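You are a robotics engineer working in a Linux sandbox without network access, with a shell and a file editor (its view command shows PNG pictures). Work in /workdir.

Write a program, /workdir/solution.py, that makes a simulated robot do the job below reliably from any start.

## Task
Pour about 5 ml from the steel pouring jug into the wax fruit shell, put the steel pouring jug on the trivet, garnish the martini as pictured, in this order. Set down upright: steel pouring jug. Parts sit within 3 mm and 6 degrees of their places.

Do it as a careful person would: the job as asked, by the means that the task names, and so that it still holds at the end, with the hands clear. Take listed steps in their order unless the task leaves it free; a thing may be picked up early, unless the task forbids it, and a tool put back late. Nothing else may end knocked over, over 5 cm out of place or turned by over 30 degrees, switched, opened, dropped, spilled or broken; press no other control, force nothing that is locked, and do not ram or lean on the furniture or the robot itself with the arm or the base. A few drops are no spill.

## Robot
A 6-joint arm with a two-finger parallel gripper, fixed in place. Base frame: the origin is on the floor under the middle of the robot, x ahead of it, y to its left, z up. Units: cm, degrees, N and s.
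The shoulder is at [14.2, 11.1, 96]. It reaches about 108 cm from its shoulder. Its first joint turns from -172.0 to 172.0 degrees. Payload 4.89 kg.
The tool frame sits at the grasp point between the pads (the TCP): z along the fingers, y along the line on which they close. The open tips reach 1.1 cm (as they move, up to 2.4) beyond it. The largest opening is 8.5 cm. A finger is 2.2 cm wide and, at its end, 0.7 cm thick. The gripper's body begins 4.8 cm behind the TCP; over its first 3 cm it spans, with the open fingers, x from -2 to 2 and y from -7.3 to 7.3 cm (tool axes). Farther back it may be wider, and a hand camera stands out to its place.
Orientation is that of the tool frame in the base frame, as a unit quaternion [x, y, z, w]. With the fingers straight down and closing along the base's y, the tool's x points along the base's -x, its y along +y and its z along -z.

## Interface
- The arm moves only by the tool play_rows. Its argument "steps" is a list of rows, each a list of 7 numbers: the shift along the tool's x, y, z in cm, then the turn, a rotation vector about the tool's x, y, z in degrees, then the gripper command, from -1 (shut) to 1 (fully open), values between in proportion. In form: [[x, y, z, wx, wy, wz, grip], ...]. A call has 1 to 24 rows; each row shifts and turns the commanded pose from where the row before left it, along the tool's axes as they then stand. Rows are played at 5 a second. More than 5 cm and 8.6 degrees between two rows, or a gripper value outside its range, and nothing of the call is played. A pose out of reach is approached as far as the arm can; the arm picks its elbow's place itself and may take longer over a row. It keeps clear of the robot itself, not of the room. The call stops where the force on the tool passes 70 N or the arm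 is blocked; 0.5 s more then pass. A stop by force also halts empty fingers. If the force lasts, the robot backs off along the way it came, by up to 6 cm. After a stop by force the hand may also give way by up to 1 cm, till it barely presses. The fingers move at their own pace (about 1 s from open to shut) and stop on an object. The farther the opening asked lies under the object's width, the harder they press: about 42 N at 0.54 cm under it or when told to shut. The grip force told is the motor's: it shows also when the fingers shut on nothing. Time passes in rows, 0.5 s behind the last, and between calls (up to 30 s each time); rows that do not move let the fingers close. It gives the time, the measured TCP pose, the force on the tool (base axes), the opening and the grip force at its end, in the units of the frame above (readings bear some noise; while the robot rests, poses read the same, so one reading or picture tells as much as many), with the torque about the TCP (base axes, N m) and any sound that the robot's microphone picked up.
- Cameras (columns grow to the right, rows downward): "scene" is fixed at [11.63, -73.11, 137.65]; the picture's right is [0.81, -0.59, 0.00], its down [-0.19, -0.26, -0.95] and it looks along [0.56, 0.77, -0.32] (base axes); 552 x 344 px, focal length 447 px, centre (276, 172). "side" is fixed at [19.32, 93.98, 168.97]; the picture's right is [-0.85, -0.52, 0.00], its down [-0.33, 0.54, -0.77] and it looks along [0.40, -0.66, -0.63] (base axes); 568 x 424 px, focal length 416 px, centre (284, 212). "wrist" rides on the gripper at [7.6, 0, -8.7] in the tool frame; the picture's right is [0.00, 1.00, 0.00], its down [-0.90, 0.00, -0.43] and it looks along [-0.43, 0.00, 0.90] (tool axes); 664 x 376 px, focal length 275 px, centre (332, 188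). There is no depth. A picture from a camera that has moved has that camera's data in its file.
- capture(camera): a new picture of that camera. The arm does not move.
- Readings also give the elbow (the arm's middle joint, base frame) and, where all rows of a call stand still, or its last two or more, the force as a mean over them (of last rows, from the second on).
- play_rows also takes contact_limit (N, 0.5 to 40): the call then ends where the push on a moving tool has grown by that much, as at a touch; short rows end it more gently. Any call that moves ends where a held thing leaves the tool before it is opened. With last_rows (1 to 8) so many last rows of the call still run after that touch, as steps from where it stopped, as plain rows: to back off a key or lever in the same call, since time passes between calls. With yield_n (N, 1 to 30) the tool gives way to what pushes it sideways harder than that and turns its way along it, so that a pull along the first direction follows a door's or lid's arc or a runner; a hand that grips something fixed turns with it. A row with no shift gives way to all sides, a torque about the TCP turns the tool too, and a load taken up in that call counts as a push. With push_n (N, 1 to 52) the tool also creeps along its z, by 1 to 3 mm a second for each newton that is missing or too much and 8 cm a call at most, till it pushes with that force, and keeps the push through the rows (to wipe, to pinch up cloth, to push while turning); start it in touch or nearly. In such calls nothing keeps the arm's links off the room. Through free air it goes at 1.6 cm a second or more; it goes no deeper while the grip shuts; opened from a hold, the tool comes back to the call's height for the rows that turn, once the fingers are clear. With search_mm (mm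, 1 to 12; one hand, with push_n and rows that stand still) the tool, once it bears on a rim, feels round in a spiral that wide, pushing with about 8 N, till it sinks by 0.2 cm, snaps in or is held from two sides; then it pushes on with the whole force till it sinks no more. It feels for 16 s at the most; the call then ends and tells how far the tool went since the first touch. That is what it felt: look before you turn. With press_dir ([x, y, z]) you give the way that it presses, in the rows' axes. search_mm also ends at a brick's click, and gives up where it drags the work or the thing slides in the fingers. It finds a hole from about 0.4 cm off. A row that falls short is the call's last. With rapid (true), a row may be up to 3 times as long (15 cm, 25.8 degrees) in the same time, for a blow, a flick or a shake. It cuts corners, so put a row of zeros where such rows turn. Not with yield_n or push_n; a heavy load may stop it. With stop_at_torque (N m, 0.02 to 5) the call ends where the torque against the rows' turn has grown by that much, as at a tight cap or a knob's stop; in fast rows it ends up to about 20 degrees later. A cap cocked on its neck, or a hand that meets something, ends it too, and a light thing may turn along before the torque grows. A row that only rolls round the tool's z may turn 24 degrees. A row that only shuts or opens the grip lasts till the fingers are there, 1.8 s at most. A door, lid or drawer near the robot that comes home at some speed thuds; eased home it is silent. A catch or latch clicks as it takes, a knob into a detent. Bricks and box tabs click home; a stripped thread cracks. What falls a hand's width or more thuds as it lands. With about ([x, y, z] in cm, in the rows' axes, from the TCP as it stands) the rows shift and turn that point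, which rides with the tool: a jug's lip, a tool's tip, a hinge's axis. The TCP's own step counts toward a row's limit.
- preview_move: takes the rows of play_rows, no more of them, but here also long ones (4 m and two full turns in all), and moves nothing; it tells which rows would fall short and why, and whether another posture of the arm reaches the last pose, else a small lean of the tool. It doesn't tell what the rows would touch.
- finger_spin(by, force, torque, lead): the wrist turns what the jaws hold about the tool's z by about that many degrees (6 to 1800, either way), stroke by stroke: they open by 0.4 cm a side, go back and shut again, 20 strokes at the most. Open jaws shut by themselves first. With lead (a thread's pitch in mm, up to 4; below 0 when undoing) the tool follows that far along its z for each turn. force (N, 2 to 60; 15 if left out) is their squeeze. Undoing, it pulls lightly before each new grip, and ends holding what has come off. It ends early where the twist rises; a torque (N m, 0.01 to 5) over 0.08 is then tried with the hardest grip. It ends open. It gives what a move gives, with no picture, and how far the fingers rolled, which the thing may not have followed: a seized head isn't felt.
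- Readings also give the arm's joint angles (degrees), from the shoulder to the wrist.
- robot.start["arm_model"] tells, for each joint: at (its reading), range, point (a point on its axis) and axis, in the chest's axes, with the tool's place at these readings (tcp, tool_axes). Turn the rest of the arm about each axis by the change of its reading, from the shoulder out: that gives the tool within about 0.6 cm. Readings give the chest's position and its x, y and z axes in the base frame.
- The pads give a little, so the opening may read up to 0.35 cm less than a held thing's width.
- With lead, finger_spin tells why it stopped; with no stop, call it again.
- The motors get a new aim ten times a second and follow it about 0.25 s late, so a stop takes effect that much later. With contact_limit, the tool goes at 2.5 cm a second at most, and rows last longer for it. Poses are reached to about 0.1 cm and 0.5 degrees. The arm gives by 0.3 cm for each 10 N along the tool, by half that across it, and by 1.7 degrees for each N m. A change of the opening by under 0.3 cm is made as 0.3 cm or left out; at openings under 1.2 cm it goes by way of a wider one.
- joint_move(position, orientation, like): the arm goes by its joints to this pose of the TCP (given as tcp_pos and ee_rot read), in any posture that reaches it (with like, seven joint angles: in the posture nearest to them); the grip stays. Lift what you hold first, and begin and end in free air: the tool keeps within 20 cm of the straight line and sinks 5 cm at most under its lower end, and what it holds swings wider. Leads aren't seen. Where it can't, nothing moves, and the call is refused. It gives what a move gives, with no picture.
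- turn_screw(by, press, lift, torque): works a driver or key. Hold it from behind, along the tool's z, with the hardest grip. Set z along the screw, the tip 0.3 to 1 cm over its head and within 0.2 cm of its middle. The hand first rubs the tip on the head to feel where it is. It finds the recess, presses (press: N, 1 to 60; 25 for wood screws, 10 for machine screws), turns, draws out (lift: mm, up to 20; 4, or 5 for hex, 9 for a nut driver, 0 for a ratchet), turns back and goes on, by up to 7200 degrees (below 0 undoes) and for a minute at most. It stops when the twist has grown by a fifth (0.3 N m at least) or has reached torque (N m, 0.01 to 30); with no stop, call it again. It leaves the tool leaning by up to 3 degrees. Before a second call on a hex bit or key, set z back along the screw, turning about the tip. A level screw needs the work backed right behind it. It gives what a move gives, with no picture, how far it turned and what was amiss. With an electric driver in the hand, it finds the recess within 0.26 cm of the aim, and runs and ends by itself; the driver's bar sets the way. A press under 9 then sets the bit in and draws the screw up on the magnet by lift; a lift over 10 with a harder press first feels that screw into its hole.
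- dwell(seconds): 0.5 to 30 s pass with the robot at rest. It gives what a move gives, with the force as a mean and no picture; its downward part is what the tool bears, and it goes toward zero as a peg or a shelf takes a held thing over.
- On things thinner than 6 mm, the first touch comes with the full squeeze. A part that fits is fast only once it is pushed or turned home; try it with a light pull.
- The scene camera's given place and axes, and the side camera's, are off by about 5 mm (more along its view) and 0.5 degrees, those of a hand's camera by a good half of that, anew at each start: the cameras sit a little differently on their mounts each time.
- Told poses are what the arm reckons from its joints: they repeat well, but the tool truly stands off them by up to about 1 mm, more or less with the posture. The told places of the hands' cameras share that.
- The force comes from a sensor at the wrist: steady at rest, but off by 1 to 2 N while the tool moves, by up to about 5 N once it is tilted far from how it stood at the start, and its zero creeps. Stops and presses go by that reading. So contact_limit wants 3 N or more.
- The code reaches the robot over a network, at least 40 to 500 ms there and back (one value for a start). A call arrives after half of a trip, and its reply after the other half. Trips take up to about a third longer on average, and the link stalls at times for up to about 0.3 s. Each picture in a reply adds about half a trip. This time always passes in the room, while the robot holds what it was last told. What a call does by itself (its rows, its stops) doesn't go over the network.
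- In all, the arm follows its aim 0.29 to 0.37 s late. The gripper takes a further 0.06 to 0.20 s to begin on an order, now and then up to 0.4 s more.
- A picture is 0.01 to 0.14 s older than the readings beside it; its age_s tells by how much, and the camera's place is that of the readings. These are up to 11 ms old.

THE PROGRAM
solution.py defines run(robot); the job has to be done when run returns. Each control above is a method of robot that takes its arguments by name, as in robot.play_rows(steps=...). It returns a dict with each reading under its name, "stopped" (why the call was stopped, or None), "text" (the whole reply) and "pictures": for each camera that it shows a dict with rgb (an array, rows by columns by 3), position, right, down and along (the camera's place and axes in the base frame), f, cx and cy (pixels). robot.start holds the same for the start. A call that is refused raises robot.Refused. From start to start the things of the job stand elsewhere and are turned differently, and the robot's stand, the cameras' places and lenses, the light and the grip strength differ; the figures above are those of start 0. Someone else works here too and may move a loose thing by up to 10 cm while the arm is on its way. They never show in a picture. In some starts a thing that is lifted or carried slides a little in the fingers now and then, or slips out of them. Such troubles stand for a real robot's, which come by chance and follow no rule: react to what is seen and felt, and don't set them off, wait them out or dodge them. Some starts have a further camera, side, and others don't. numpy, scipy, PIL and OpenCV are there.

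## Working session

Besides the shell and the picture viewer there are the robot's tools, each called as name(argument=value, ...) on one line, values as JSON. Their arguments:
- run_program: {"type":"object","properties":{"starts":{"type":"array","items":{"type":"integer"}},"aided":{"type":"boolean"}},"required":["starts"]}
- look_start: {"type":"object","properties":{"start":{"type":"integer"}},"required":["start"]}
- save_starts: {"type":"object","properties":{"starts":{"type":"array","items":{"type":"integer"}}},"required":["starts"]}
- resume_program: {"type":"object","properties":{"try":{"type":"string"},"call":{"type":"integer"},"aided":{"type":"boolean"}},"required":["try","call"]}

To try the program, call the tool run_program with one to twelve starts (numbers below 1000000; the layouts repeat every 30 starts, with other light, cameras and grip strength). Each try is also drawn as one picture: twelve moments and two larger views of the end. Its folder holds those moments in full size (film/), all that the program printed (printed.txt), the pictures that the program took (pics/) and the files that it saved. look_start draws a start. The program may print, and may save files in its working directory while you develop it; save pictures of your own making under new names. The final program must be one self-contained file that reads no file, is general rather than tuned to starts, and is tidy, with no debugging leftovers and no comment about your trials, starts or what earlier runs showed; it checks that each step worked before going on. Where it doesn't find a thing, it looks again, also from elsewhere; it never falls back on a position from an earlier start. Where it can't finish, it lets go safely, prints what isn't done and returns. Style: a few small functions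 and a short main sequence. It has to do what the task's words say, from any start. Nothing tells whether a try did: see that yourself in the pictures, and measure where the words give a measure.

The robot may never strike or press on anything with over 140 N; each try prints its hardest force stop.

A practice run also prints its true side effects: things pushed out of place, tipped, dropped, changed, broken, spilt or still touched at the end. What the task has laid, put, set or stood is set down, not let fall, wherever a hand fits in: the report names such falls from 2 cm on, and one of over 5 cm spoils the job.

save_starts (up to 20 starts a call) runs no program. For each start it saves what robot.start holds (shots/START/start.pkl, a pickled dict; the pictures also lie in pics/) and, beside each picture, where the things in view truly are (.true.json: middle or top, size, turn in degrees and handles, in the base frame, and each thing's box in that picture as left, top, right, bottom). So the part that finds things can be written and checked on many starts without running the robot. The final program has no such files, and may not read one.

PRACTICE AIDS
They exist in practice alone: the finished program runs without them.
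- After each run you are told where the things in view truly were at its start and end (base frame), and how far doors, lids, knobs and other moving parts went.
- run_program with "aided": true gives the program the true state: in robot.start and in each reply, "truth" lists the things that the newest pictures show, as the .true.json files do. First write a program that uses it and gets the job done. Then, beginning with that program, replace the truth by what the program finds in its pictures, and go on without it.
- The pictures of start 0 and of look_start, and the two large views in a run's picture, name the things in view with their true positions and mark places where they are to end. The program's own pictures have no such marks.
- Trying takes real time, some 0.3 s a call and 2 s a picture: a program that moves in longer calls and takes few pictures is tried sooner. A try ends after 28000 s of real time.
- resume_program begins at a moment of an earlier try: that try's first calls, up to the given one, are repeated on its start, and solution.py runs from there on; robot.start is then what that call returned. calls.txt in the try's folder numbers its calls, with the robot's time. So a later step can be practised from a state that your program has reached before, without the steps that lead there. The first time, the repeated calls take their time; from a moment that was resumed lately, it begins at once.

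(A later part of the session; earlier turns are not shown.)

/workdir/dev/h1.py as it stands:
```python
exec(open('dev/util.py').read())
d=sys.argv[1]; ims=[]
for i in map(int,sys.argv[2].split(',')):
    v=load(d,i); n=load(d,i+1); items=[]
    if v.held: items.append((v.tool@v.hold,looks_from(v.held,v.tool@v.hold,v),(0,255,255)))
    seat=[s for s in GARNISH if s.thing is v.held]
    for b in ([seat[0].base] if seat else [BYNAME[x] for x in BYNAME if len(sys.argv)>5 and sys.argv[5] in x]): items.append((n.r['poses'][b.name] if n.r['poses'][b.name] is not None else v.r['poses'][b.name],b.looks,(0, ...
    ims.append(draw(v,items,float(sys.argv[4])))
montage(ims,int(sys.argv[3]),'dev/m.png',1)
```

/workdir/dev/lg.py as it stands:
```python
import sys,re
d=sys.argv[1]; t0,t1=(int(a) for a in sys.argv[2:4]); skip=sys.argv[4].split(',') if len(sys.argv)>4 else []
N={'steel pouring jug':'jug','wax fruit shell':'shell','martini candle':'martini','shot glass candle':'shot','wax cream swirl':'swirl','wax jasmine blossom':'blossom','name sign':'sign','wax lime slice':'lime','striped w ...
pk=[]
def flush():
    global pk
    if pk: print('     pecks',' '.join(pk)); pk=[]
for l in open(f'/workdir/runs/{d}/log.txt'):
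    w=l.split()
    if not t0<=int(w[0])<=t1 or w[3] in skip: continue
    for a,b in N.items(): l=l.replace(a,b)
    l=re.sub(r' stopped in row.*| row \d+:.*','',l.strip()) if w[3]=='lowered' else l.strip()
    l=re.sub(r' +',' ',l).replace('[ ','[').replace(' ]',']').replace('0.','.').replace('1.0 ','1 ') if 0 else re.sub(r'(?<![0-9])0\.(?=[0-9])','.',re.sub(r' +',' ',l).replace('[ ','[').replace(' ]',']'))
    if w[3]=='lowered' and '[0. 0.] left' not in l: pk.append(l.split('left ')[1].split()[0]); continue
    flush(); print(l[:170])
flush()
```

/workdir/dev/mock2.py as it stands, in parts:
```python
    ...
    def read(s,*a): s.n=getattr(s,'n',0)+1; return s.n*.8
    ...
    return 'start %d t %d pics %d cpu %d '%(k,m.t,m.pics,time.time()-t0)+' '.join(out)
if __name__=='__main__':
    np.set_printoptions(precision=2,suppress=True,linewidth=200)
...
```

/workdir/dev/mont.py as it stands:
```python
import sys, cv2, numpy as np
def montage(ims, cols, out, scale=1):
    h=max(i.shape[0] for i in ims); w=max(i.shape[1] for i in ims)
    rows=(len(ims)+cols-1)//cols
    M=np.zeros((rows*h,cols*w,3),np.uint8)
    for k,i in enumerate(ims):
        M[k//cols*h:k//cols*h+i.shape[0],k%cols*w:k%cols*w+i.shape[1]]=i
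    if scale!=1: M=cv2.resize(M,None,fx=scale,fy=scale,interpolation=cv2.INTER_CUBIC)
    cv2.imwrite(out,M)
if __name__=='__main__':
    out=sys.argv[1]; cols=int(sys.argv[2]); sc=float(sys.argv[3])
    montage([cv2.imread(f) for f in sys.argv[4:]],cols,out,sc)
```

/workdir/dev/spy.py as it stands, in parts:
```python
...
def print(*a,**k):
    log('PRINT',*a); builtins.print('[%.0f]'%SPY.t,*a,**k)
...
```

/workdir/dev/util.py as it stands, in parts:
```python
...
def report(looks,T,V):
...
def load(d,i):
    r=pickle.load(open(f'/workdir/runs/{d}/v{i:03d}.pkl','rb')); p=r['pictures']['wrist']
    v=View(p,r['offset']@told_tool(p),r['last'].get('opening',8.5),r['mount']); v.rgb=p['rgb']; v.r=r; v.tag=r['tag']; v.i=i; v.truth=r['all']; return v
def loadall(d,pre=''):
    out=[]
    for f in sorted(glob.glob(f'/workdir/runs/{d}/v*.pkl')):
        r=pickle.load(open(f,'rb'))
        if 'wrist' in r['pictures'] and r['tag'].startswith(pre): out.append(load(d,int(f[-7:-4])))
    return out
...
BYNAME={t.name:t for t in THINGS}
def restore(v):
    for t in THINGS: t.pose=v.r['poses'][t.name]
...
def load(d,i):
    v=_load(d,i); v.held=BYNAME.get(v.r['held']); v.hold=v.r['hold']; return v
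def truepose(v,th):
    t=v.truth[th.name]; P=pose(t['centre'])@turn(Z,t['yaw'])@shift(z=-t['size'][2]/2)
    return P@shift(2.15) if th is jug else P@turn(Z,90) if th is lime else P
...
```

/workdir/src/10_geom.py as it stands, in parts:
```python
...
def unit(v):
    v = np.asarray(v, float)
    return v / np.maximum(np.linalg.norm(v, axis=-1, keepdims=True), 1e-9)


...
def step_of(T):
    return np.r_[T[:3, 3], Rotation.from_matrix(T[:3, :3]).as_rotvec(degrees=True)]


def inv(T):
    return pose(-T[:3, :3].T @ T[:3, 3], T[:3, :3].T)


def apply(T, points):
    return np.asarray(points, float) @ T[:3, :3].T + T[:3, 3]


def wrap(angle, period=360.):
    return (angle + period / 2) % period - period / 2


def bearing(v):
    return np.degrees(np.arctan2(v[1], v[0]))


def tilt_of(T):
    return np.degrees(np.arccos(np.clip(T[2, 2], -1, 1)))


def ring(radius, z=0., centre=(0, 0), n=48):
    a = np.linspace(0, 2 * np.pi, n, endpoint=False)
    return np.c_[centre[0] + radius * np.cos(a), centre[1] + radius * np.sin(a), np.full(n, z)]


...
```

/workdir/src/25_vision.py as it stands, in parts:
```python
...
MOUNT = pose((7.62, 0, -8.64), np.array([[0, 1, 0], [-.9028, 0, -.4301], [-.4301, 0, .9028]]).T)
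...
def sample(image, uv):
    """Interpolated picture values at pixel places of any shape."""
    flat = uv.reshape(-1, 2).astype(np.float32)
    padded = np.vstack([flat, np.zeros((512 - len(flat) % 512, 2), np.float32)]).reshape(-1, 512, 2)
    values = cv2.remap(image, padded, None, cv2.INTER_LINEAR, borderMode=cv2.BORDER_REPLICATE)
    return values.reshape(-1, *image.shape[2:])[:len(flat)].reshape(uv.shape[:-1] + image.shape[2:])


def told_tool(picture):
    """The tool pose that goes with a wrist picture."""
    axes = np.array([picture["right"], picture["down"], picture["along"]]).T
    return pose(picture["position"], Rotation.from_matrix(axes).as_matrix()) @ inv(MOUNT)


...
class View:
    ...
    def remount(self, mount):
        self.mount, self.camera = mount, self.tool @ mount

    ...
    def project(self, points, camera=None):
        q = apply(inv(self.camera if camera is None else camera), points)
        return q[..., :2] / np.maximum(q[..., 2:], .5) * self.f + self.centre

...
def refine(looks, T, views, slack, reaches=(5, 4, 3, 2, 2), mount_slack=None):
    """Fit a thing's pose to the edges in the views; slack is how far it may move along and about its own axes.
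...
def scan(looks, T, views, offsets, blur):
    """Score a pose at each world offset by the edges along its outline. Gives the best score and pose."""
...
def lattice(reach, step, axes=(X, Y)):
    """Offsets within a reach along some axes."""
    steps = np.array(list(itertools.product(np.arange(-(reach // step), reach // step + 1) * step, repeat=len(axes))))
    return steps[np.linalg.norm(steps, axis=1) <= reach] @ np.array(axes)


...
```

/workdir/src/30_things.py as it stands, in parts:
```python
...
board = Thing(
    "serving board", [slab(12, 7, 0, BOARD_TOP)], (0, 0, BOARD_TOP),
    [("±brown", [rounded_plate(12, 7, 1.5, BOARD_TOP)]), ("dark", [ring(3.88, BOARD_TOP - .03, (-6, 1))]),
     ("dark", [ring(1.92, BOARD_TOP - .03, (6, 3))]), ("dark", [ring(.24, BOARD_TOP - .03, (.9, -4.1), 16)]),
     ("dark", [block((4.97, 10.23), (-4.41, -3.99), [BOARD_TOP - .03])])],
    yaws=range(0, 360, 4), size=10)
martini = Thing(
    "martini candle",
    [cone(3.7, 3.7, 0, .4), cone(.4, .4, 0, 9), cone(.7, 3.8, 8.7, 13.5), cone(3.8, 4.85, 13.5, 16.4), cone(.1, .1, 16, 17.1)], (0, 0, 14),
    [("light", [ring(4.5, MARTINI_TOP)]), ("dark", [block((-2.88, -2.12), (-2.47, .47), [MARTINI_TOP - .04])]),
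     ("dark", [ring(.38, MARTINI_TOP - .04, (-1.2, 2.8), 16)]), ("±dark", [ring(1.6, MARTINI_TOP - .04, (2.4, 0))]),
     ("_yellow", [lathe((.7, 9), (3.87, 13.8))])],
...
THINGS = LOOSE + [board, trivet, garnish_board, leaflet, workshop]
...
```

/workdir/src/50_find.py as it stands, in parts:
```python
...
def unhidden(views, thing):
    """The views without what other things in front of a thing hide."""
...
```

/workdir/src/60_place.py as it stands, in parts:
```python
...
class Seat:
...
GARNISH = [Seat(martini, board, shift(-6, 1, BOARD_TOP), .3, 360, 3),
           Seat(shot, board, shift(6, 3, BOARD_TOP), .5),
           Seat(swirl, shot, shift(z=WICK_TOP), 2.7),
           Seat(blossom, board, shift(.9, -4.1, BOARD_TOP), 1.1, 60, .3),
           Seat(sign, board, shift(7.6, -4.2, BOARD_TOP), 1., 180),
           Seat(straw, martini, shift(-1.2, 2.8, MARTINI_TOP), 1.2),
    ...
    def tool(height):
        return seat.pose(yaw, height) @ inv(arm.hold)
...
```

View /workdir/dev/m.png

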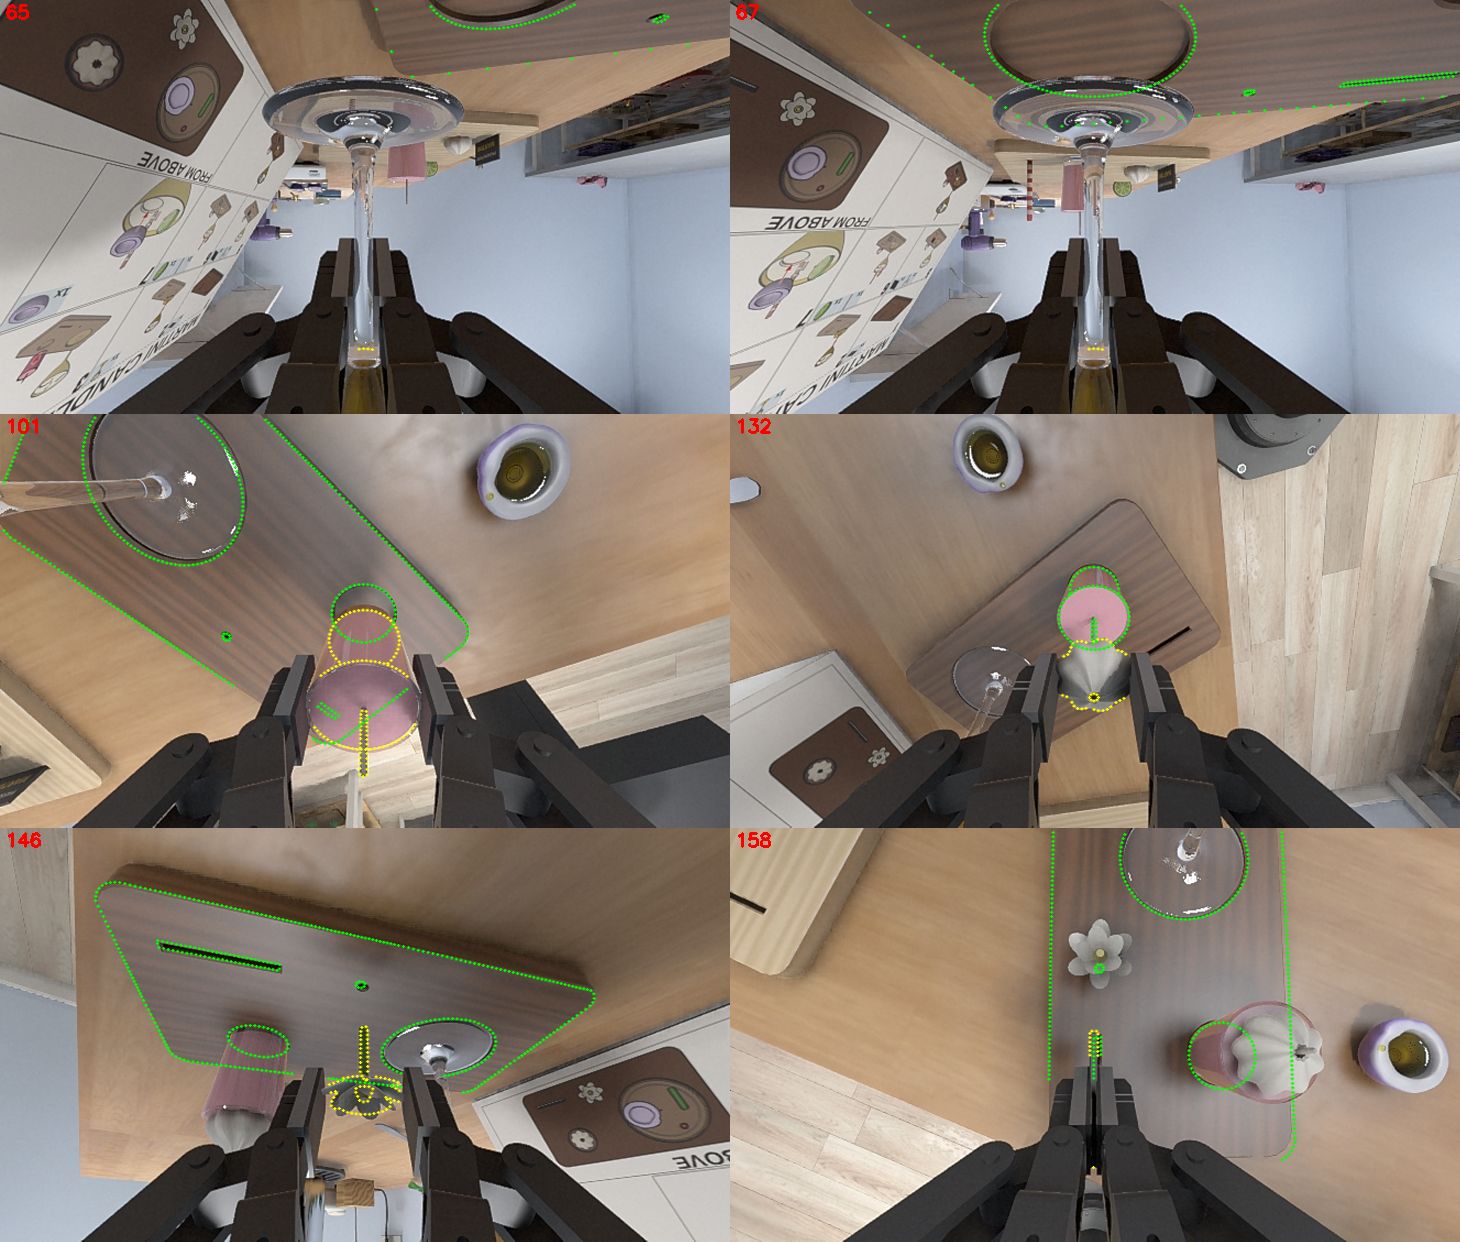

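```bash
cd /workdir && cat > dev/b1.py <<'E'
exec(open('dev/util.py').read())
def board_views(d):
    A=loadall(d); t0=A[-1].truth; first=None; out=[]
    for v in A:
        t=v.truth.get(board.name)
        if t is None: continue
        first=first or t
        if t['centre']!=first['centre'] or t['yaw']!=first['yaw']: break
        T=truepose(v,board); q=apply(inv(v.camera),apply(T,[0,0,1.8]))
        uv=v.project(apply(T,ring(6,1.8)))
        if 5<q[2]<40 and sample(v.free,uv).mean()>.5 and v.r['poses'][martini.name] is not None or (v.held is martini and 5<q[2]<30 and sample(v.free,uv).mean()>.2):
            restore(v); board.pose=T; out.append(list(unhidden([v],board))[0])
    return out,truepose(out[0],board)
if __name__=='__main__':
  for d in sys.argv[1:]:
    V,T0=board_views(d); M0=V[-1].mount; print(d,len(V),[v.i for v in V],'pads',step_of(M0@inv(MOUNT)))
    s,T=refine(board.looks,T0,V,[.3,.3,.3,0,0,2]); print('  fixed',round(s,2),step_of(inv(T0)@T))
    s,T=refine(board.looks,T,V,[.3,.3,.3,0,0,2],(4,3,3,2,2,2),[.3,.3,.3,.5,.5,.5]); print('  mount',round(s,2),step_of(inv(T0)@T),step_of(V[0].mount@inv(MOUNT)),'at pads',apply(V[0].mount@inv(M0),[1,0,0])-[1,0,0])
    report(board.looks,T,V)
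E
python dev/b1.py 017_start0 017_start4 017_start5 017_start12
```

```text
017_start0 80 [14, 15, 16, 17, 19, 24, 55, 58, 65, 66, 67, 74, 75, 76, 77, 78, 79, 80, 81, 82, 83, 84, 85, 86, 87, 88, 89, 90, 91, 99, 100, 101, 102, 103, 104, 105, 106, 107, 108, 109, 110, 111, 112, 113, 114, 116, 118, 119, 120, 121, 122, 123, 131, 132, 133, 134, 135, 136, 144, 145, 146, 147, 148, 149, 150, 158, 159, 160, 162, 163, 164, 165, 166, 167, 169, 170, 171, 172, 173, 174] pads [-0.08   0.049  0.138 -0.    -0.     0.   ]
  fixed 0.54 [-0.038  0.03  -0.127 -0.    -0.    -0.706]
  mount 0.63 [-0.021 -0.009 -0.07  -0.    -0.    -0.502] [-0.125  0.053  0.203 -0.186 -0.187  0.051] at pads [-0.045  0.005  0.069]
    ±brown at [-0.   0.   1.8] shift [-0.002 -0.006 -0.002] grow 0.012 support 0.65 rms 0.28
    dark at [-6.    1.    1.77] shift [0.057 0.138 0.042] grow -0.012 support 0.46 rms 0.31
    dark at [6.   3.   1.77] shift [-0.018  0.045 -0.002] grow -0.044 support 0.67 rms 0.29
    dark at [ 0.9  -4.1   1.77] shift [-0.057  0.074  0.014] grow -0.026 support 0.82 rms 0.25
    dark at [ 7.6  -4.2   1.77] shift [-0.039  0.008  0.014] grow -0.033 support 0.90 rms 0.23
017_start4 13 [17, 18, 19, 20, 21, 29, 30, 32, 33, 56, 73, 74, 75] pads [ 0.354  0.305 -0.255  0.     0.    -0.   ]
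  fixed 0.65 [ 0.109  0.156 -0.01   0.    -0.    -0.122]
  mount 0.65 [ 0.089  0.061 -0.026  0.    -0.    -0.101] [ 0.327  0.221 -0.195 -0.026 -0.003  0.009] at pads [-0.027 -0.083  0.06 ]
    ±brown at [-0.   0.   1.8] shift [ 0.022 -0.008 -0.011] grow 0.036 support 0.64 rms 0.26
    dark at [-6.    1.    1.77] shift [-0.028  0.022  0.044] grow -0.034 support 0.55 rms 0.29
    dark at [6.   3.   1.77] shift [-0.007 -0.01   0.019] grow -0.066 support 0.86 rms 0.25
    dark at [ 0.9  -4.1   1.77] shift [-0.049  0.067  0.001] grow -0.017 support 0.94 rms 0.21
    dark at [ 7.6  -4.2   1.77] shift [-0.025 -0.008  0.01 ] grow -0.034 support 0.85 rms 0.18
017_start5 13 [65, 66, 80, 81, 82, 83, 84, 88, 89, 90, 141, 157, 158] pads [-0.083  0.003 -0.139  0.    -0.    -0.   ]
  fixed 0.43 [ 0.032 -0.158 -0.042 -0.     0.    -0.262]
  mount 0.6 [-0.057 -0.024 -0.177 -0.     0.    -0.035] [-0.165 -0.03  -0.047  0.237  0.138 -0.168] at pads [-0.082 -0.037  0.09 ]
    ±brown at [-0.   0.   1.8] shift [ 0.012 -0.027  0.03 ] grow 0.006 support 0.45 rms 0.26
    dark at [-6.    1.    1.77] shift [ 0.009  0.085 -0.138] grow 0.088 support 0.77 rms 0.23
    dark at [6.   3.   1.77] shift [-0.022  0.008 -0.015] grow 0.015 support 0.68 rms 0.25
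    dark at [ 0.9  -4.1   1.77] shift [-0.03   0.03   0.045] grow -0.024 support 0.81 rms 0.17
    dark at [ 7.6  -4.2   1.77] shift [-0.039  0.001  0.016] grow -0.023 support 0.91 rms 0.20
017_start12 47 [14, 15, 16, 38, 39, 40, 41, 42, 43, 57, 86, 105, 106, 107, 115, 116, 117, 125, 126, 127, 158, 161, 162, 163, 167, 171, 172, 173, 181, 182, 183, 184, 185, 186, 187, 195, 196, 197, 198, 199, 202, 203, 204, 205, 206, 207, 208] pads [ 0.441  0.075 -0.328 -0.    -0.     0.   ]
  fixed 0.5 [-0.023 -0.164 -0.173 -0.    -0.    -0.311]
  mount 0.66 [-0.038 -0.102 -0.125 -0.    -0.    -0.571] [ 0.387  0.099 -0.28  -0.208 -0.066  0.34 ] at pads [-0.054  0.028  0.049]
    ±brown at [-0.   0.   1.8] shift [ 0.005 -0.013  0.012] grow -0.003 support 0.61 rms 0.27
    dark at [-6.    1.    1.77] shift [ 0.017  0.093 -0.075] grow -0.018 support 0.53 rms 0.28
    dark at [6.   3.   1.77] shift [ 0.007 -0.007 -0.004] grow -0.065 support 0.84 rms 0.26
    dark at [ 0.9  -4.1   1.77] shift [-0.056  0.082  0.024] grow -0.030 support 0.81 rms 0.26
    dark at [ 7.6  -4.2   1.77] shift [-0.029  0.011  0.005] grow -0.026 support 0.92 rms 0.25
```

```bash
cd /workdir && cat > dev/h2.py <<'E'
exec(open('dev/util.py').read())
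np.set_printoptions(precision=2,suppress=True)
d=sys.argv[1]; i0,i1=int(sys.argv[2]),int(sys.argv[3])
for name in sys.argv[4:]:
  th=[t for t in THINGS if name in t.name][0]; last=None
  for i in range(i0,i1+1):
    r=pickle.load(open(f'runs/{d}/v{i:03d}.pkl','rb')); p=r['pictures']['wrist']; tool=r['offset']@told_tool(p)
    t={x['name']:x for x in r.get('truth',[])}.get(th.name) or r['all'].get(th.name); fresh=th.name in [x['name'] for x in r.get('truth',[])]
    held=r['held']==th.name; P=tool@r['hold'] if held else r['poses'][th.name]
    if P is None or t is None or not fresh: continue
    c=apply(P,[-2.15*(th is jug),0,t['size'][2]/2]); s='%s true %s yaw %d tilt %d | err %s tilt %.1f yaw %.1f'%('H' if held else ' ',t['centre'],t['yaw'],t['tilt'],c-t['centre'],tilt_of(P),wrap(bearing(P[:,0])-t['yaw']))
    if s!=last: print(i,name,s)
    last=s
E
python dev/h2.py 017_start0 153 180 sign; python dev/h2.py 017_start0 59 92 martini; python dev/h2.py 017_start0 160 190 martini serving | cut -c1-70;  python dev/h1.py 017_start0 160,161,162,166,169,174,175,176,177 3 .7 serving
```

```text
153 sign   true [57.0, 47.1, 92.4] yaw -93 tilt 0 | err [ 0.09 -0.18 -0.24] tilt 0.1 yaw -179.7
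154 sign   true [57.0, 47.1, 92.4] yaw -93 tilt 0 | err [ 0.05 -0.01 -0.19] tilt 1.4 yaw -179.5
157 sign H true [56.9, 47.1, 95.9] yaw -92 tilt 1 | err [-0.01  0.03  0.05] tilt 1.0 yaw 179.7
158 sign H true [54.9, 21.6, 96.1] yaw -157 tilt 0 | err [-0.02 -0.03  0.12] tilt 0.0 yaw 179.5
159 sign H true [55.2, 21.5, 93.1] yaw -158 tilt 0 | err [-0.02 -0.01  0.11] tilt 0.0 yaw -179.8
160 sign   true [55.2, 21.5, 92.8] yaw -158 tilt 0 | err [-0.02 -0.06  0.39] tilt 0.3 yaw -179.7
163 sign   true [55.2, 21.5, 92.8] yaw -158 tilt 0 | err [-0.03  0.04 -0.52] tilt 0.1 yaw -179.4
165 sign H true [55.2, 21.5, 96.3] yaw -158 tilt 0 | err [ 0.06  0.04 -0.48] tilt 0.0 yaw -179.6
166 sign H true [55.0, 21.5, 96.9] yaw -157 tilt 0 | err [ 0.05  0.05 -0.44] tilt 0.0 yaw 179.9
167 sign   true [55.4, 21.6, 93.2] yaw -157 tilt 10 | err [-0.13 -0.11  0.04] tilt 0.2 yaw 179.9
170 sign   true [55.4, 21.6, 93.2] yaw -157 tilt 10 | err [ 0.18 -0.1  -0.88] tilt 0.7 yaw -175.1
173 sign   true [55.4, 21.6, 93.2] yaw -157 tilt 10 | err [ 0.1  -0.18 -0.38] tilt 1.2 yaw -176.0
175 sign H true [55.4, 21.6, 96.7] yaw -154 tilt 10 | err [-0.53 -0.29 -0.22] tilt 1.2 yaw -179.6
176 sign H true [54.8, 27.8, 98.9] yaw -156 tilt 10 | err [-0.6  -0.19 -0.17] tilt 0.5 yaw 179.6
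177 sign H true [55.5, 21.6, 96.4] yaw -156 tilt 10 | err [-0.6  -0.23 -0.18] tilt 0.2 yaw 179.0
178 sign   true [55.2, 21.4, 93.8] yaw -154 tilt 0 | err [-0.29 -0.05  0.17] tilt 1.4 yaw -179.5
59 martini   true [70.6, 62.6, 99.9] yaw 78 tilt 0 | err [ 0.02 -0.16  0.02] tilt 0.0 yaw 1.3
62 martini   true [70.6, 62.6, 99.9] yaw 78 tilt 0 | err [0.01 0.05 0.01] tilt 0.0 yaw 0.9
64 martini H true [70.8, 62.8, 102.5] yaw 78 tilt 0 | err [ 0.11 -0.13  0.06] tilt 0.0 yaw 0.5
65 martini H true [75.5, 23.3, 106.0] yaw -158 tilt 0 | err [-0.    0.12  0.12] tilt 0.0 yaw 0.2
66 martini H true [63.5, 21.7, 106.0] yaw -158 tilt 0 | err [-0.    0.1   0.14] tilt 0.0 yaw 0.5
67 martini H true [69.6, 21.6, 102.7] yaw -158 tilt 0 | err [0.04 0.11 0.16] tilt 0.0 yaw 0.5
68 martini   true [70.7, 62.7, 99.9] yaw 79 tilt 0 | err [ 0.18 -0.11  0.22] tilt 0.1 yaw -0.1
71 martini   true [70.7, 62.7, 99.9] yaw 79 tilt 0 | err [-0.03  0.04  0.06] tilt 0.0 yaw 1.7
73 martini H true [70.8, 62.7, 102.4] yaw 79 tilt 0 | err [-0.05  0.01  0.13] tilt 0.0 yaw 1.4
74 martini H true [75.6, 22.9, 105.9] yaw -161 tilt 0 | err [ 0.05 -0.05  0.16] tilt 0.0 yaw 1.6
75 martini H true [63.8, 21.7, 105.9] yaw -160 tilt 0 | err [ 0.   -0.01  0.17] tilt 0.0 yaw 0.9
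76 martini H true [69.8, 21.4, 102.6] yaw -160 tilt 0 | err [ 0.03 -0.04  0.2 ] tilt 0.0 yaw 0.9
77 martini H true [69.8, 21.7, 99.9] yaw -161 tilt 0 | err [ 0.02 -0.06  0.17] tilt 0.0 yaw 1.4
78 martini   true [69.8, 21.7, 99.8] yaw -161 tilt 0 | err [-0.01 -0.04  0.23] tilt 0.2 yaw 1.5
81 martini   true [69.8, 21.7, 99.8] yaw -161 tilt 0 | err [ 0.07 -0.07  0.06] tilt 0.0 yaw 1.1
84 martini H true [69.9, 21.7, 102.4] yaw -161 tilt 0 | err [ 0.11 -0.15  0.08] tilt 0.0 yaw 1.0
85 martini H true [74.8, 25.2, 105.8] yaw -159 tilt 0 | err [ 0.05 -0.16  0.14] tilt 0.0 yaw 1.6
86 martini H true [63.7, 20.5, 105.8] yaw -159 tilt 0 | err [ 0.12 -0.12  0.11] tilt 0.0 yaw 1.6
87 martini H true [69.7, 22.0, 102.5] yaw -159 tilt 0 | err [ 0.04 -0.18  0.16] tilt 0.0 yaw 1.8
88 martini H true [69.8, 21.7, 99.9] yaw -160 tilt 0 | err [ 0.08 -0.18  0.08] tilt 0.0 yaw 1.3
89 martini   true [69.8, 21.7, 99.8] yaw -160 tilt 0 | err [ 0.01 -0.14  0.16] tilt 0.2 yaw 1.4
92 martini   true [69.8, 21.7, 99.8] yaw -160 tilt 0 | err [ 0.05 -0.01  0.02] tilt 0.0 yaw 0.5
160 martini   true [69.7, 21.7, 99.8] yaw -160 tilt 0 | err [ 0.15 -0.
175 martini   true [71.0, 21.6, 100.9] yaw -158 tilt 11 | err [-1.15  
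176 martini   true [74.8, 19.7, 95.8] yaw -136 tilt 96 | err [-4.95  1
177 martini   true [73.6, 18.2, 95.9] yaw -135 tilt 99 | err [-3.75  3
178 martini   true [73.0, 18.8, 94.9] yaw -132 tilt 91 | err [-3.15  2
160 serving   true [63.7, 20.5, 90.9] yaw -157 tilt 0 | err [-0.1  -0.
163 serving   true [63.7, 20.5, 90.9] yaw -157 tilt 0 | err [0.   0.05
167 serving   true [63.7, 20.5, 90.9] yaw -157 tilt 0 | err [ 0.05 -0.
170 serving   true [63.7, 20.5, 90.9] yaw -157 tilt 0 | err [0.12 0.09
173 serving   true [63.7, 20.5, 90.9] yaw -157 tilt 0 | err [-0.09 -0.
175 serving   true [63.6, 21.0, 93.0] yaw -154 tilt 11 | err [ 0.01 -0
176 serving   true [62.6, 27.2, 94.4] yaw -156 tilt 20 | err [ 1.01 -6
177 serving   true [63.6, 21.0, 92.6] yaw -156 tilt 16 | err [ 0.01 -0
178 serving   true [63.4, 21.4, 90.9] yaw -156 tilt 0 | err [ 0.21 -0.
```

View /workdir/dev/m.png

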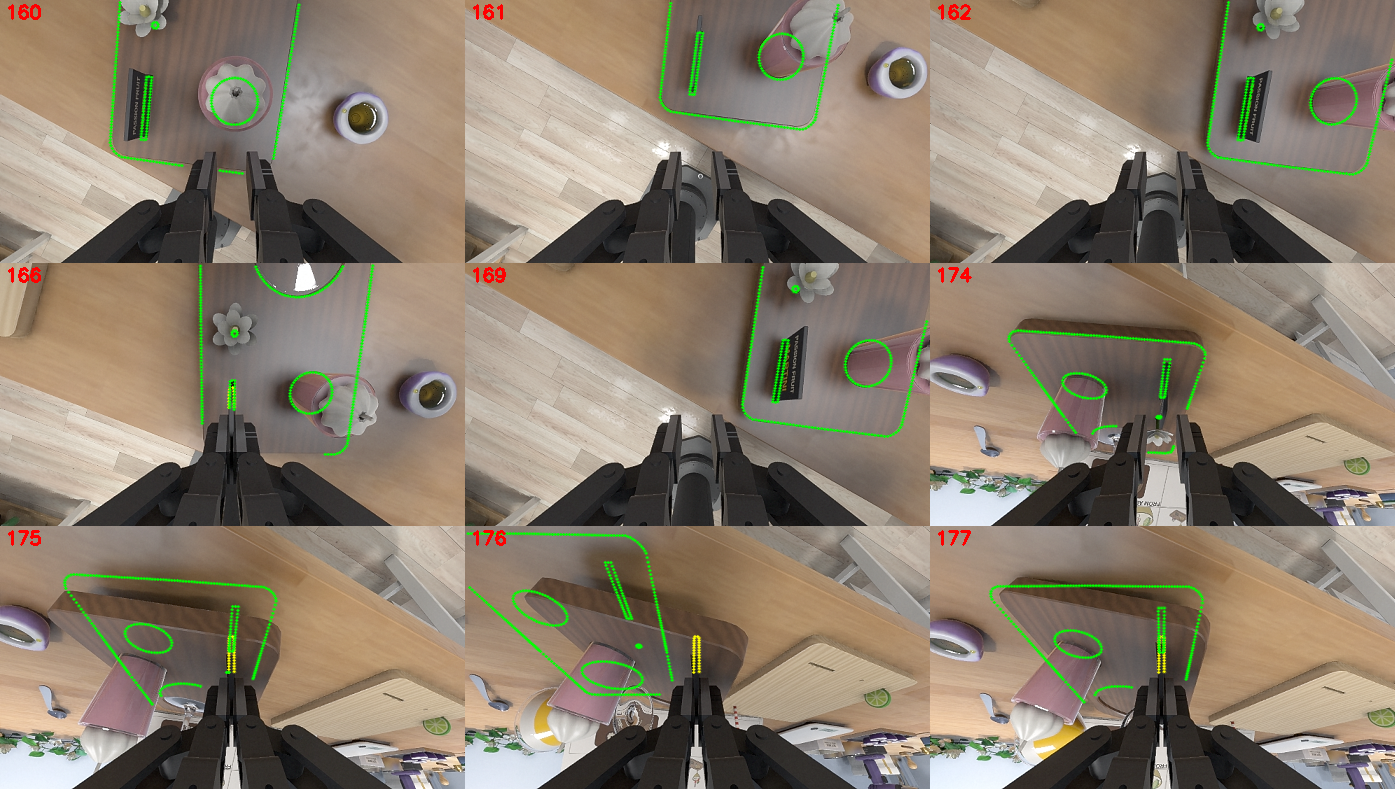

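```bash
cd /workdir && cat > dev/b2.py <<'E'
exec(open('dev/b1.py').read().split("if __name__")[0])
np.set_printoptions(precision=2,suppress=True)
def sets(d):
    """(pick views, pose after refit, hover views) for each carry"""
    A=loadall(d); out=[]; G=[(k,list(g)) for k,g in itertools.groupby(A,lambda v:v.tag)]
    for j,(k,g) in enumerate(G):
        if k.endswith('insert/views_on_arrival') and G[j-2][0].endswith('pick/views_on_arrival'):
            out.append((G[j-2][1],G[j-1][1][0],g))
    return out
if __name__=='__main__':
    D={}
    for d in sys.argv[1:]:
        V,T0=board_views(d); s,T=refine(board.looks,T0,V,[.3,.3,.3,0,0,2]); L=[board.looks[0]]+board.looks[2:]
        s,T=refine(L,T,V,[.3,.3,.3,0,0,2],(4,3,3,2,2,2),[.3,.3,.3,.5,.5,.5]); print(d,step_of(inv(T0)@T),step_of(V[0].mount@inv(MOUNT)))
        S=sets(d)
        for p,l,h in S:
            for v in p+h+[l]: v.shades={}
        D[d]=dict(mount=V[0].mount,board=T,T0=T0,sets=[([v.i for v in p],l.i,[v.i for v in h]) for p,l,h in S])
    pickle.dump(D,open('dev/cal.pkl','wb'))
E
python dev/b2.py 017_start0 017_start4 017_start5 017_start12
cat > dev/b3.py <<'E'
exec(open('dev/util.py').read())
np.set_printoptions(precision=2,suppress=True)
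import collections
D=pickle.load(open('dev/cal.pkl','rb'))
def hover(base,V,T,looks,slack,xyz=(X,Y,Z)):
    base.pose=T; V=list(unhidden(V,base)); g=scan(looks,T,V,lattice(.46,.15,xyz),2)[1]; return refine(looks,g,V,slack)
R=collections.defaultdict(list)
for d,c in D.items():
    for p,l,h in c['sets']:
        H=[load(d,i) for i in h]; v=H[-1]; th=v.held; seat=[s for s in GARNISH if s.thing is th][0]; base=seat.base
        if base is not board: continue
        t=v.truth[board.name]
        if t['tilt'] or np.abs(np.array(t['centre'][:2])-c['T0'][:2,3]).max()>.01 or th.name not in [x['name'] for x in v.r['truth']]: continue
        restore(v); true=c['board'].copy(); true[2,3]=90; M=v.mount
        fw=unit((v.camera[:3,2])*[1,1,0]); F=np.array([fw,np.cross(Z,fw),Z])
        arm=apply(v.tool@v.hold,[0,0,v.truth[th.name]['size'][2]/2])-v.truth[th.name]['centre']
        row=[]
        NR=[board.looks[0]]+board.looks[3:]
        for cal,looks,slack in ((0,board.looks,[.2,.2,.2,0,0,2]),(0,NR,[.2,.2,.2,1,1,2]),(1,board.looks,[.2,.2,.2,0,0,2]),(1,NR,[.2,.2,.2,0,0,0]),(1,NR,[.2,.2,.2,1,1,2]),(1,NR,[.2,.2,0,0,0,0])):
            for w in H: w.remount(c['mount'] if cal else M)
            s,T=hover(base,H,c['board'],looks,slack,(X,Y,Z) if slack[2] else (X,Y))
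            row.append(F@((T@seat.mouth)[:3,3]-(c['board']@seat.mouth)[:3,3]))
        R[th.name].append(row); print(d[4:],h[-1],th.name[-8:],len(h),*[str((100*r).round().astype(int)) for r in row],'hold',(100*F@arm).round())
E
python dev/b3.py
```

```text
017_start0 [-0.02 -0.02 -0.05 -0.   -0.   -0.34] [-0.14  0.06  0.19 -0.15 -0.17  0.05]
017_start4 [ 0.09  0.04  0.    0.   -0.    0.14] [ 0.37  0.24 -0.24  0.02 -0.1  -0.01]
017_start5 [-0.05 -0.07 -0.12 -0.   -0.    0.37] [-0.1  -0.02 -0.13  0.27  0.05 -0.17]
017_start12 [-0.04 -0.11 -0.11 -0.   -0.   -0.47] [ 0.39  0.1  -0.29 -0.21 -0.09  0.3 ]
start0 67 i candle 3 [-51 -12  -7] [-11 -21  -7] [-44  -2   0] [-4 -2  3] [  0 -15  -4] [ 4 -3  0] hold [11. -5. 16.]
start0 76 i candle 3 [-42 -17 -10] [-12 -15  -6] [-24   7  -3] [ 5 -2 -1] [  0 -10  -3] [ 3 -2  0] hold [-5. -3. 20.]
start0 87 i candle 3 [-58  -2  -2] [-18  -6  -3] [-35  12  -2] [ 2 -2  0] [-5 -3  0] [ 1 -2  0] hold [-18.   4.  16.]
start0 101 s candle 3 [ -8 -13   5] [ -4 -12   6] [ 1 -8 -4] [ 4 -8 -5] [ 6 -6  0] [ 5 -4  0] hold [-11.  -3.   9.]
start0 146  blossom 3 [-2 -7 -2] [-12  -2   3] [ 8  1 -3] [-1 -1 -1] [-1  1  0] [-1 -1  0] hold [-10.  -0.   3.]
start0 158 ame sign 1 [ 9  6 -1] [ 7  3 17] [-21   4  34] [1 2 7] [0 1 9] [0 1 0] hold [-3. -2. 12.]
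start0 166 ame sign 1 [-11  -7  -1] [-6 -7 12] [-2 -4 -5] [-1 -3  6] [-1 -3  9] [ 4 -3  0] hold [ -6.  -3. -44.]
start4 75 i candle 3 [-23  15   4] [-4  6 -1] [-12   5   0] [-2  0  2] [-1  0 -2] [ 0 -1  0] hold [67. 12. 49.]
start5 158 i candle 2 [  9  11 -12] [7 4 0] [-1 -7 -7] [19 -2 -2] [ 9 -2 -2] [17 -2  0] hold [-24.   4.  66.]
start12 107 i candle 3 [-32 -18   3] [ -5 -10  -3] [-11  10  -1] [ 1 -4  1] [ 0 -3  3] [ 3 -4  0] hold [-25.  -6.  28.]
start12 117 i candle 3 [-21 -21   1] [-8 -6 -1] [ 1  2 -2] [-2  1  3] [-3  1  5] [ 2 -2  0] hold [-14. -12.  11.]
start12 127 i candle 3 [-27 -23   2] [ -4 -10  -3] [ 3 -1 -5] [ 0 -3  1] [ 0 -2  2] [ 1 -2  0] hold [-25. -13.   6.]
start12 163  blossom 3 [-11  -1 -15] [-7 -4  4] [4 3 0] [ 4  3 -1] [3 3 0] [3 2 0] hold [ -1.  -2. -11.]
start12 173  blossom 3 [-8 -8 -8] [-7 -6 -3] [ 4  2 -4] [ 2  1 -1] [ 2  3 -2] [1 0 0] hold [ -4. -11.  -4.]
start12 183  blossom 3 [ -1  -5 -12] [-4 -5 -6] [ 2  2 -6] [ 1  1 -2] [ 1  1 -3] [-1  0  0] hold [-15. -10.  13.]
start12 197 ame sign 3 [-7 -7  2] [-8 -5 12] [-2  0  0] [-1  1  1] [-2  1  3] [0 1 0] hold [ -4. -11.  -5.]
start12 208 ame sign 3 [-9 -7  2] [-9 -3 14] [-3  0  0] [-2  1  1] [-3  2  5] [-2  1  0] hold [ -1.  -9. -33.]
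```

```bash
cd /workdir && cat > dev/h3.py <<'E'
exec(open('dev/util.py').read())
for d in sys.argv[1:]:
    cur=None; print('\n'+d,end='')
    for f in sorted(glob.glob(f'runs/{d}/v*.pkl')):
        r=pickle.load(open(f,'rb')); th=BYNAME.get(r['held'])
        if th is None: cur=None; continue
        t={x['name']:x for x in r.get('truth',[])}.get(th.name)
        if not t: continue
        tool=r['offset']@told_tool(r['pictures']['wrist']); P=tool@r['hold']
        e=apply(inv(tool),t['centre']); 
        if th is jug: e=e
        if cur is None: cur=e; print(' |',f[-7:-4],th.name.split()[-2][:4],end=''); last=e
        if np.linalg.norm(e-last)>.17: print(' [%s %s tilt %d/%.0f]'%(f[-7:-4],(e-cur).round(1),t['tilt'],tilt_of(P)),end=''); last=e
E
python dev/h3.py 017_start0 017_start4 017_start5 017_start12; echo; python dev/lg.py 017_start5 0 340 nod | cut -c1-100 | head -50
```

```text
017_start0 | 032 pour [052 [0.1 0.  0.1] tilt 80/80] | 064 mart | 073 mart | 084 mart | 098 glas | 130 crea | 143 jasm | 157 name | 165 name | 175 name | 183 wax | 193 wax | 203 wax | 212 lime | 221 lime | 230 lime | 239 frui | 248 frui | 257 frui
017_start4 | 038 pour [040 [0.2 0.  0.1] tilt 67/68] | 066 glas | 072 mart | 081 mart [083 [-0.  -0.1 -0.2] tilt 1/0] | 098 glas | 107 glas | 120 crea | 133 jasm | 146 name | 155 name | 165 name | 174 name | 182 name | 189 name | 195 name | 203 name | 218 name | 226 wax | 234 wax | 242 wax | 251 lime | 260 lime | 269 lime
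017_start5 | 106 pour [108 [ 0.1 -0.   0.7] tilt 65/68] [115 [ 0.2 -0.   0.8] tilt 74/78] [123 [ 0.3 -0.1  1. ] tilt 77/81] [128 [ 0.4 -0.1  1. ] tilt 78/83] [141 [ 0.6 -0.   1.1] tilt 9/0] | 156 mart [157 [ 0.3 -0.1  0.2] tilt 0/0] | 170 mart [171 [-0.4  0.1  2.3] tilt 37/0] | 183 mart [184 [-0.1 -0.   0.2] tilt 7/0] | 193 glas | 207 crea | 224 jasm | 238 name [240 [0.2 0.  0.3] tilt 1/0] | 247 name | 255 name | 264 name | 273 name | 282 name
017_start12 | 065 pour [086 [0.5 0.1 0.4] tilt 6/0] | 096 crea [097 [-0.2  0.  -0. ] tilt 2/0] | 104 mart | 114 mart | 124 mart | 132 glas | 137 glas | 142 glas | 149 crea | 160 jasm | 170 jasm | 180 jasm | 194 name | 205 name | 219 wax | 230 wax | 241 wax | 252 wax | 263 wax | 274 wax | 285 wax | 296 wax | 307 wax | 318 lime [319 [-0.2 -0.1  0.1] tilt 0/0] | 327 lime | 336 lime
4 v2 c4 sweep trivet [.89 75.74 -38.6 92.47] [.42 69.82 -17.25 91.67]
11 v6 c12 sweep leaflet [.15 54.9 26.82 89.79] [.15 54.9 26.82 89.79]
11 v6 c12 sweep jug [.51 54.44 35.26 105.98] [.49 50.8 4.39 105.02]
11 v6 c12 sweep garnish board [.72 50.74 64.11 91.33] [.69 50.74 64.11 91.33]
11 v6 c12 sweep board [.49 50.5 68.96 91.86] [.43 76.71 28.25 91.75]
11 v6 c12 sweep shell [.96 48.61 15.85 92.95] [.25 42.3 56.53 92.96]
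46 v10 c20 sweep martini [.68 62.6 75.57 105.11] [.27 72.43 80.74 97.01]
46 v10 c20 sweep shot [.57 49.1 51.98 94.45] [.56 49.41 51.87 94.08]
46 v10 c20 sweep lime [.81 43.91 72.95 92.7] [.22 69.41 49.74 89.49]
46 v10 c20 sweep straw [.69 59.41 55.58 94.91] [.32 69.95 54.19 89.25]
46 v10 c20 sweep sign [.91 42.69 57.49 91.96] [.7 42.98 57.38 91.74]
46 v10 c20 sweep swirl [.81 48.37 66.1 92.49] [.46 38.28 69.04 94.13]
46 v10 c20 sweep blossom [.98 38.52 69.08 92.97] [.38 71.86 50.84 94.49]
80 v13 c26 inspect martini .57 [-.58 -.23 .26] .00
91 v16 c33 inspect board .00 [-1.16 0. 0.] .00
98 v19 c39 sweep board [.53 51.1 58.91 91.66] [.46 46.31 64.09 90.86]
112 v22 c45 inspect board .96 [.11 .09 -.43] .00
120 v25 c51 inspect jug .00 [-1.16 -0. 0.] .00
127 v28 c57 sweep jug [.3 55.44 27.69 104.8] [.21 53.41 27.62 104.26]
136 v31 c63 sweep jug [.12 33.07 20.32 104.79] [.11 49.69 28.35 106.1]
147 v34 c69 sweep jug [.19 59.91 32.26 104.39] [.13 70.22 21.05 104.31]
157 v37 c75 sweep jug [.22 56.6 21.16 106.64] [.15 53.27 9.68 105.92]
167 v40 c81 sweep jug [.5 69.07 33.07 104.99] [.14 54.5 39.29 106.87]
180 v43 c87 inspect jug .00 [-1.16 -0. -0.] .00
188 v46 c93 sweep jug [.15 52.16 27.6 104.3] [.13 49.62 13.88 105.07]
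197 v49 c99 sweep jug [.24 44.87 60.72 105.4] [.16 49.07 52.78 105.02]
210 v52 c105 sweep jug [.99 53.27 -.07 105.36] [.3 65.56 -14. 104.26]
217 v55 c111 inspect jug .01 [-.73 -.73 -.38] .00
226 v58 c117 sweep jug [.15 64.92 -36.37 105.57] [.11 39.97 -29.39 104.12]
226 v58 c117 PRINT the jug was not found
237 v60 c121 sweep trivet [1. 71.53 -19.21 92.12] [.39 86.73 -44.85 93.]
247 v64 c129 sweep leaflet [.43 70.69 58.41 90.25] [.43 69.39 41.42 90.2]
247 v64 c129 sweep jug [.53 64.27 97.13 105.26] [.45 64.09 89.64 104.6]
247 v64 c129 sweep garnish board [.97 50.91 63.93 91.83] [.47 50.94 68.34 91.95]
247 v64 c129 sweep board [.43 52.78 35.07 92.4] [.41 50.87 59.01 91.71]
247 v64 c129 sweep shell [.61 49.86 15.06 92.57] [.36 68.22 32.59 93.56]
287 v68 c137 sweep martini [.61 62.16 75.36 105.37] [.26 66.96 88.51 105.17]
287 v68 c137 sweep shot [.72 47.79 52.65 95.91] [.65 47.75 52.68 95.73]
287 v68 c137 sweep lime [.93 43.92 73.08 92.71] [.27 68.99 51.64 90.97]
287 v68 c137 sweep straw [.63 59.31 55.62 94.84] [.35 69.63 60.12 89.85]
287 v68 c137 sweep sign [.92 42.5 57.55 92.96] [.72 69.53 79.04 90.54]
287 v68 c137 sweep swirl [.92 48.29 66.1 92.55] [.35 70. 53.26 91.39]
287 v68 c137 sweep blossom [.88 38.5 69.1 93.21] [.85 38.5 69.16 93.15]
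322 v71 c143 inspect martini .55 [-.06 -.07 -.03] .00
329 v74 c149 inspect board .55 [.08 .22 -.84] .00
329 v74 c149 PRINT no place to look from
337 v76 c153 sweep trivet [.99 71.66 -19.2 91.64] [.26 103.65 -9.17 92.51]
```

```bash
cd /workdir && python dev/lg.py 017_start4 240 700 nod,lifted,sweep | cut -c1-130;  python dev/lg.py 017_start12 0 300 nod,lifted | cut -c1-90 | grep -v "leaflet\|lime\|straw\|blossom\|sign"
```

```text
246 v56 c122 jug down .73
255 v59 c130 inspect jug .57 [-.01 .07 -.15] .00
262 v62 c136 inspect shot .65 [.03 -.06 .32] 87.67
262 v62 c136 plan shot 1.63 [.78 0. -5.38 0. -45. 0.] [4.2 165.]
269 v65 c143 refit shot .83 [.16 .05 .08 -.35 -1.99 -0.] 3
274 v65 c145 gripped shot [-.01 -.05 .02 -.09 .17 .2] 4.20 32.30 [-.3 -1. -.2]
288 v66 c153 lowered shot [0. 0.] left .03 [-.01 -0.] [.6 -4.1 -.4] [.49 .1 -.31]
302 v70 c163 inspect martini .41 [.06 -.14 .35] 87.79
302 v70 c163 plan martini 6.08 [.4 .68 -6.42 32.34 -56.01 53.82] [.76 0.]
318 v71 c168 refit martini .67 [.33 -.38 .48 2.53 1.27 .01] 1
322 v71 c170 gripped martini [-.03 -.02 -.14 -.11 -.72 .26] .75 41.70 [-2. 4.5 -1.3]
339 v75 c181 refit board .58 [.03 .09 .01 0. 0. -.48] 3
342 v75 c183 lowered martini [0. 0.] left .54 [-.01 .02] [.2 3.8 -.7] [-.35 -.01 -.46]
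     pecks .60 .74 .92 .59 .61 .52 .75 .90 .90 .94 .96 .56 .56 .84 .77 .77 .70 .70
403 v75 c238 PRINT the martini does not go in
435 v78 c252 inspect martini .42 [.01 -.26 .34] 87.51
435 v78 c252 plan martini 6.11 [.42 .72 -6.34 35.44 -61.38 52.54] [.76 0.]
443 v80 c257 refit martini .77 [.25 -.01 .05 -.83 -.83 -0.] 2
447 v80 c259 gripped martini [-.02 -.06 -.02 .32 .09 -.09] .75 41.70 [-.1 4.6 -1.3]
465 v84 c270 refit board .61 [-.16 .13 0. 0. 0. -.71] 3
469 v84 c272 lowered martini [0. 0.] left .08 [-.03 .07] [0. 3.9 -1.4] [-.47 -.18 -.49]
476 v88 c281 inspect martini .53 [-9.19 -9.6 12.38] 82.75
476 v88 c281 plan martini 5.13 [.56 -.56 -6.42 -24.3 -58.65 -40.43] [.76 0.]
482 v91 c288 refit martini .00 [-.04 .26 -.36 0. 0. 0.] 3
482 v91 c288 PRINT the martini is not where it was
483 v91 c289 STOP stopped in row 6: the force on the tool passed its limit at 70 N (the readings are from after the stop); the com
483 v91 c289 PRINT the arm was stopped: stopped in row 6: the force on the tool passed its limit at 70 N (the readings are from af
491 v94 c295 inspect shot .38 [.02 .02 .19] .24
491 v94 c295 plan shot .31 [-0. 0. -5.7 0. 0. 45.] [4.2 0.]
498 v97 c302 refit shot .38 [-.02 .02 .01 0. -.01 -0.] 3
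502 v97 c304 gripped shot [-.02 .01 .03 .12 .07 .03] 4.23 32.70 [.2 .3 0.]
513 v100 c312 refit board .26 [.04 .8 0. 0. 0. -3.55] 2
516 v100 c314 lowered shot [0. 0.] left .82 [.08 -.02] [.5 -.1 .3] [.08 .03 -.01]
     pecks .82 .83 .81 .83 .81 .83 .81 .81 .81 .82 .83 .82 .82 .86 .84 .84 .85 .82
583 v100 c369 PRINT the shot does not go in
606 v103 c382 inspect shot .37 [.05 .03 -.46] .24
606 v103 c382 plan shot .31 [-0. 0. -5.7 0. 0. 30.] [4.2 0.]
613 v106 c389 refit shot .38 [-.03 .02 .44 .03 .01 0.] 3
616 v106 c391 gripped shot [-.05 .02 .03 -.12 -.03 .27] 4.23 32.30 [.4 -.1 -.4]
628 v109 c399 refit board .61 [.61 .18 .01 -0. 0. -.95] 2
633 v109 c401 lowered shot [0. 0.] left .16 [-.05 -.04] [.1 -.1 .2] [-.02 -.04 -.01]
642 v113 c410 inspect shot .45 [-.1 -0. -.09] .22
642 v113 c410 refit board .58 [-.03 -.14 -.02 0. 0. .93] 3
642 v113 c410 seated shot [-.07 .05 .08] .22 -2.05
650 v116 c416 inspect swirl .89 [.02 -.04 .02] .00
650 v116 c416 plan swirl .15 [-0. -0. -2.55 -0. -0. -150.] [3.3 330.]
659 v119 c423 refit swirl .92 [0. -.02 .06 0. 0. -.37] 3
663 v119 c425 gripped swirl [.04 -.06 .03 .25 .04 -.38] 3.15 24.00 [.3 .4 .1]
668 v122 c431 refit shot .46 [.2 -.07 .16 .03 .02 -0.] 2
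678 v122 c434 lowered swirl [0. 0.] left -.25 [-.02 .03] [-.3 -.1 .3] [.04 0. 0.]
687 v126 c443 inspect swirl .91 [0. .03 -.07] .00
687 v126 c443 refit shot .33 [-.11 -.05 -.06 0. -.01 0.] 3
687 v126 c443 seated swirl [.1 .11 -.26] .22 .74
695 v129 c449 inspect blossom .67 [-0. -.19 .11] 42.57
695 v129 c449 plan blossom 4.97 [.52 .52 -4.73 11.78 -28.43 43.95] [3.5 240.]
4 v2 c4 sweep trivet [1. 76.14 -19.63 91.67] [.97 76.37 -19.56 91.36]
16 v6 c12 sweep jug [.67 66.33 89.48 105.15] [.64 58.69 -4.02 105.36]
16 v6 c12 sweep garnish board [.71 56.19 63.77 91.09] [.33 56.2 56.27 91.28]
16 v6 c12 sweep board [.6 54.84 37.02 91.41] [.32 76.86 -18.69 91.83]
16 v6 c12 sweep shell [.73 52.39 15.88 91.9] [.47 72.86 -13.17 93.8]
59 v10 c20 sweep martini [.49 61. 71.52 105.35] [.32 76.37 87.95 106.67]
59 v10 c20 sweep shot [.49 65.51 59.63 95.94] [.48 65.55 59.68 95.86]
59 v10 c20 sweep swirl [.9 48.58 50.42 91.69] [.38 44.43 63.69 92.19]
96 v13 c26 inspect martini .48 [.11 .13 -.13] .00
106 v16 c32 inspect board .65 [-.08 -.03 .29] .00
121 v19 c39 inspect jug .09 [-.15 .88 .79] .00
130 v22 c45 sweep jug [.3 72.41 97.85 105.57] [.26 65.61 101.2 106.79]
141 v25 c51 sweep jug [.33 65.76 105.26 106.22] [.31 66. 101.51 104.29]
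160 v28 c58 sweep jug [.25 76.55 97.24 104.69] [.24 79.07 95.42 104.69]
171 v31 c64 sweep jug [.27 51.89 88.05 105.6] [.27 67.2 89.79 105.52]
182 v34 c70 sweep jug [.31 69.67 92.92 104.17] [.23 62.81 106.79 105.61]
212 v37 c79 sweep jug [.2 68.5 65.41 104.97] [.15 67.35 82.31 104.4]
223 v40 c85 sweep jug [.17 69.52 61.51 104.79] [.13 44.22 47.76 105.94]
234 v43 c91 sweep jug [.15 39.87 37.13 104.91] [.15 58.13 37.19 105.8]
246 v46 c97 sweep jug [.65 66.9 -19.35 106.12] [.57 58.84 -3.99 105.57]
257 v49 c103 inspect jug .29 [.26 -.61 .25] .00
266 v52 c109 inspect jug .56 [.03 -.06 -.08] .00
275 v55 c115 inspect trivet .86 [.26 -.09 .13] .00
285 v58 c121 inspect shell .96 [.25 .07 .19] .00
292 v61 c127 inspect jug .61 [-.03 -.01 -0.] .00
```

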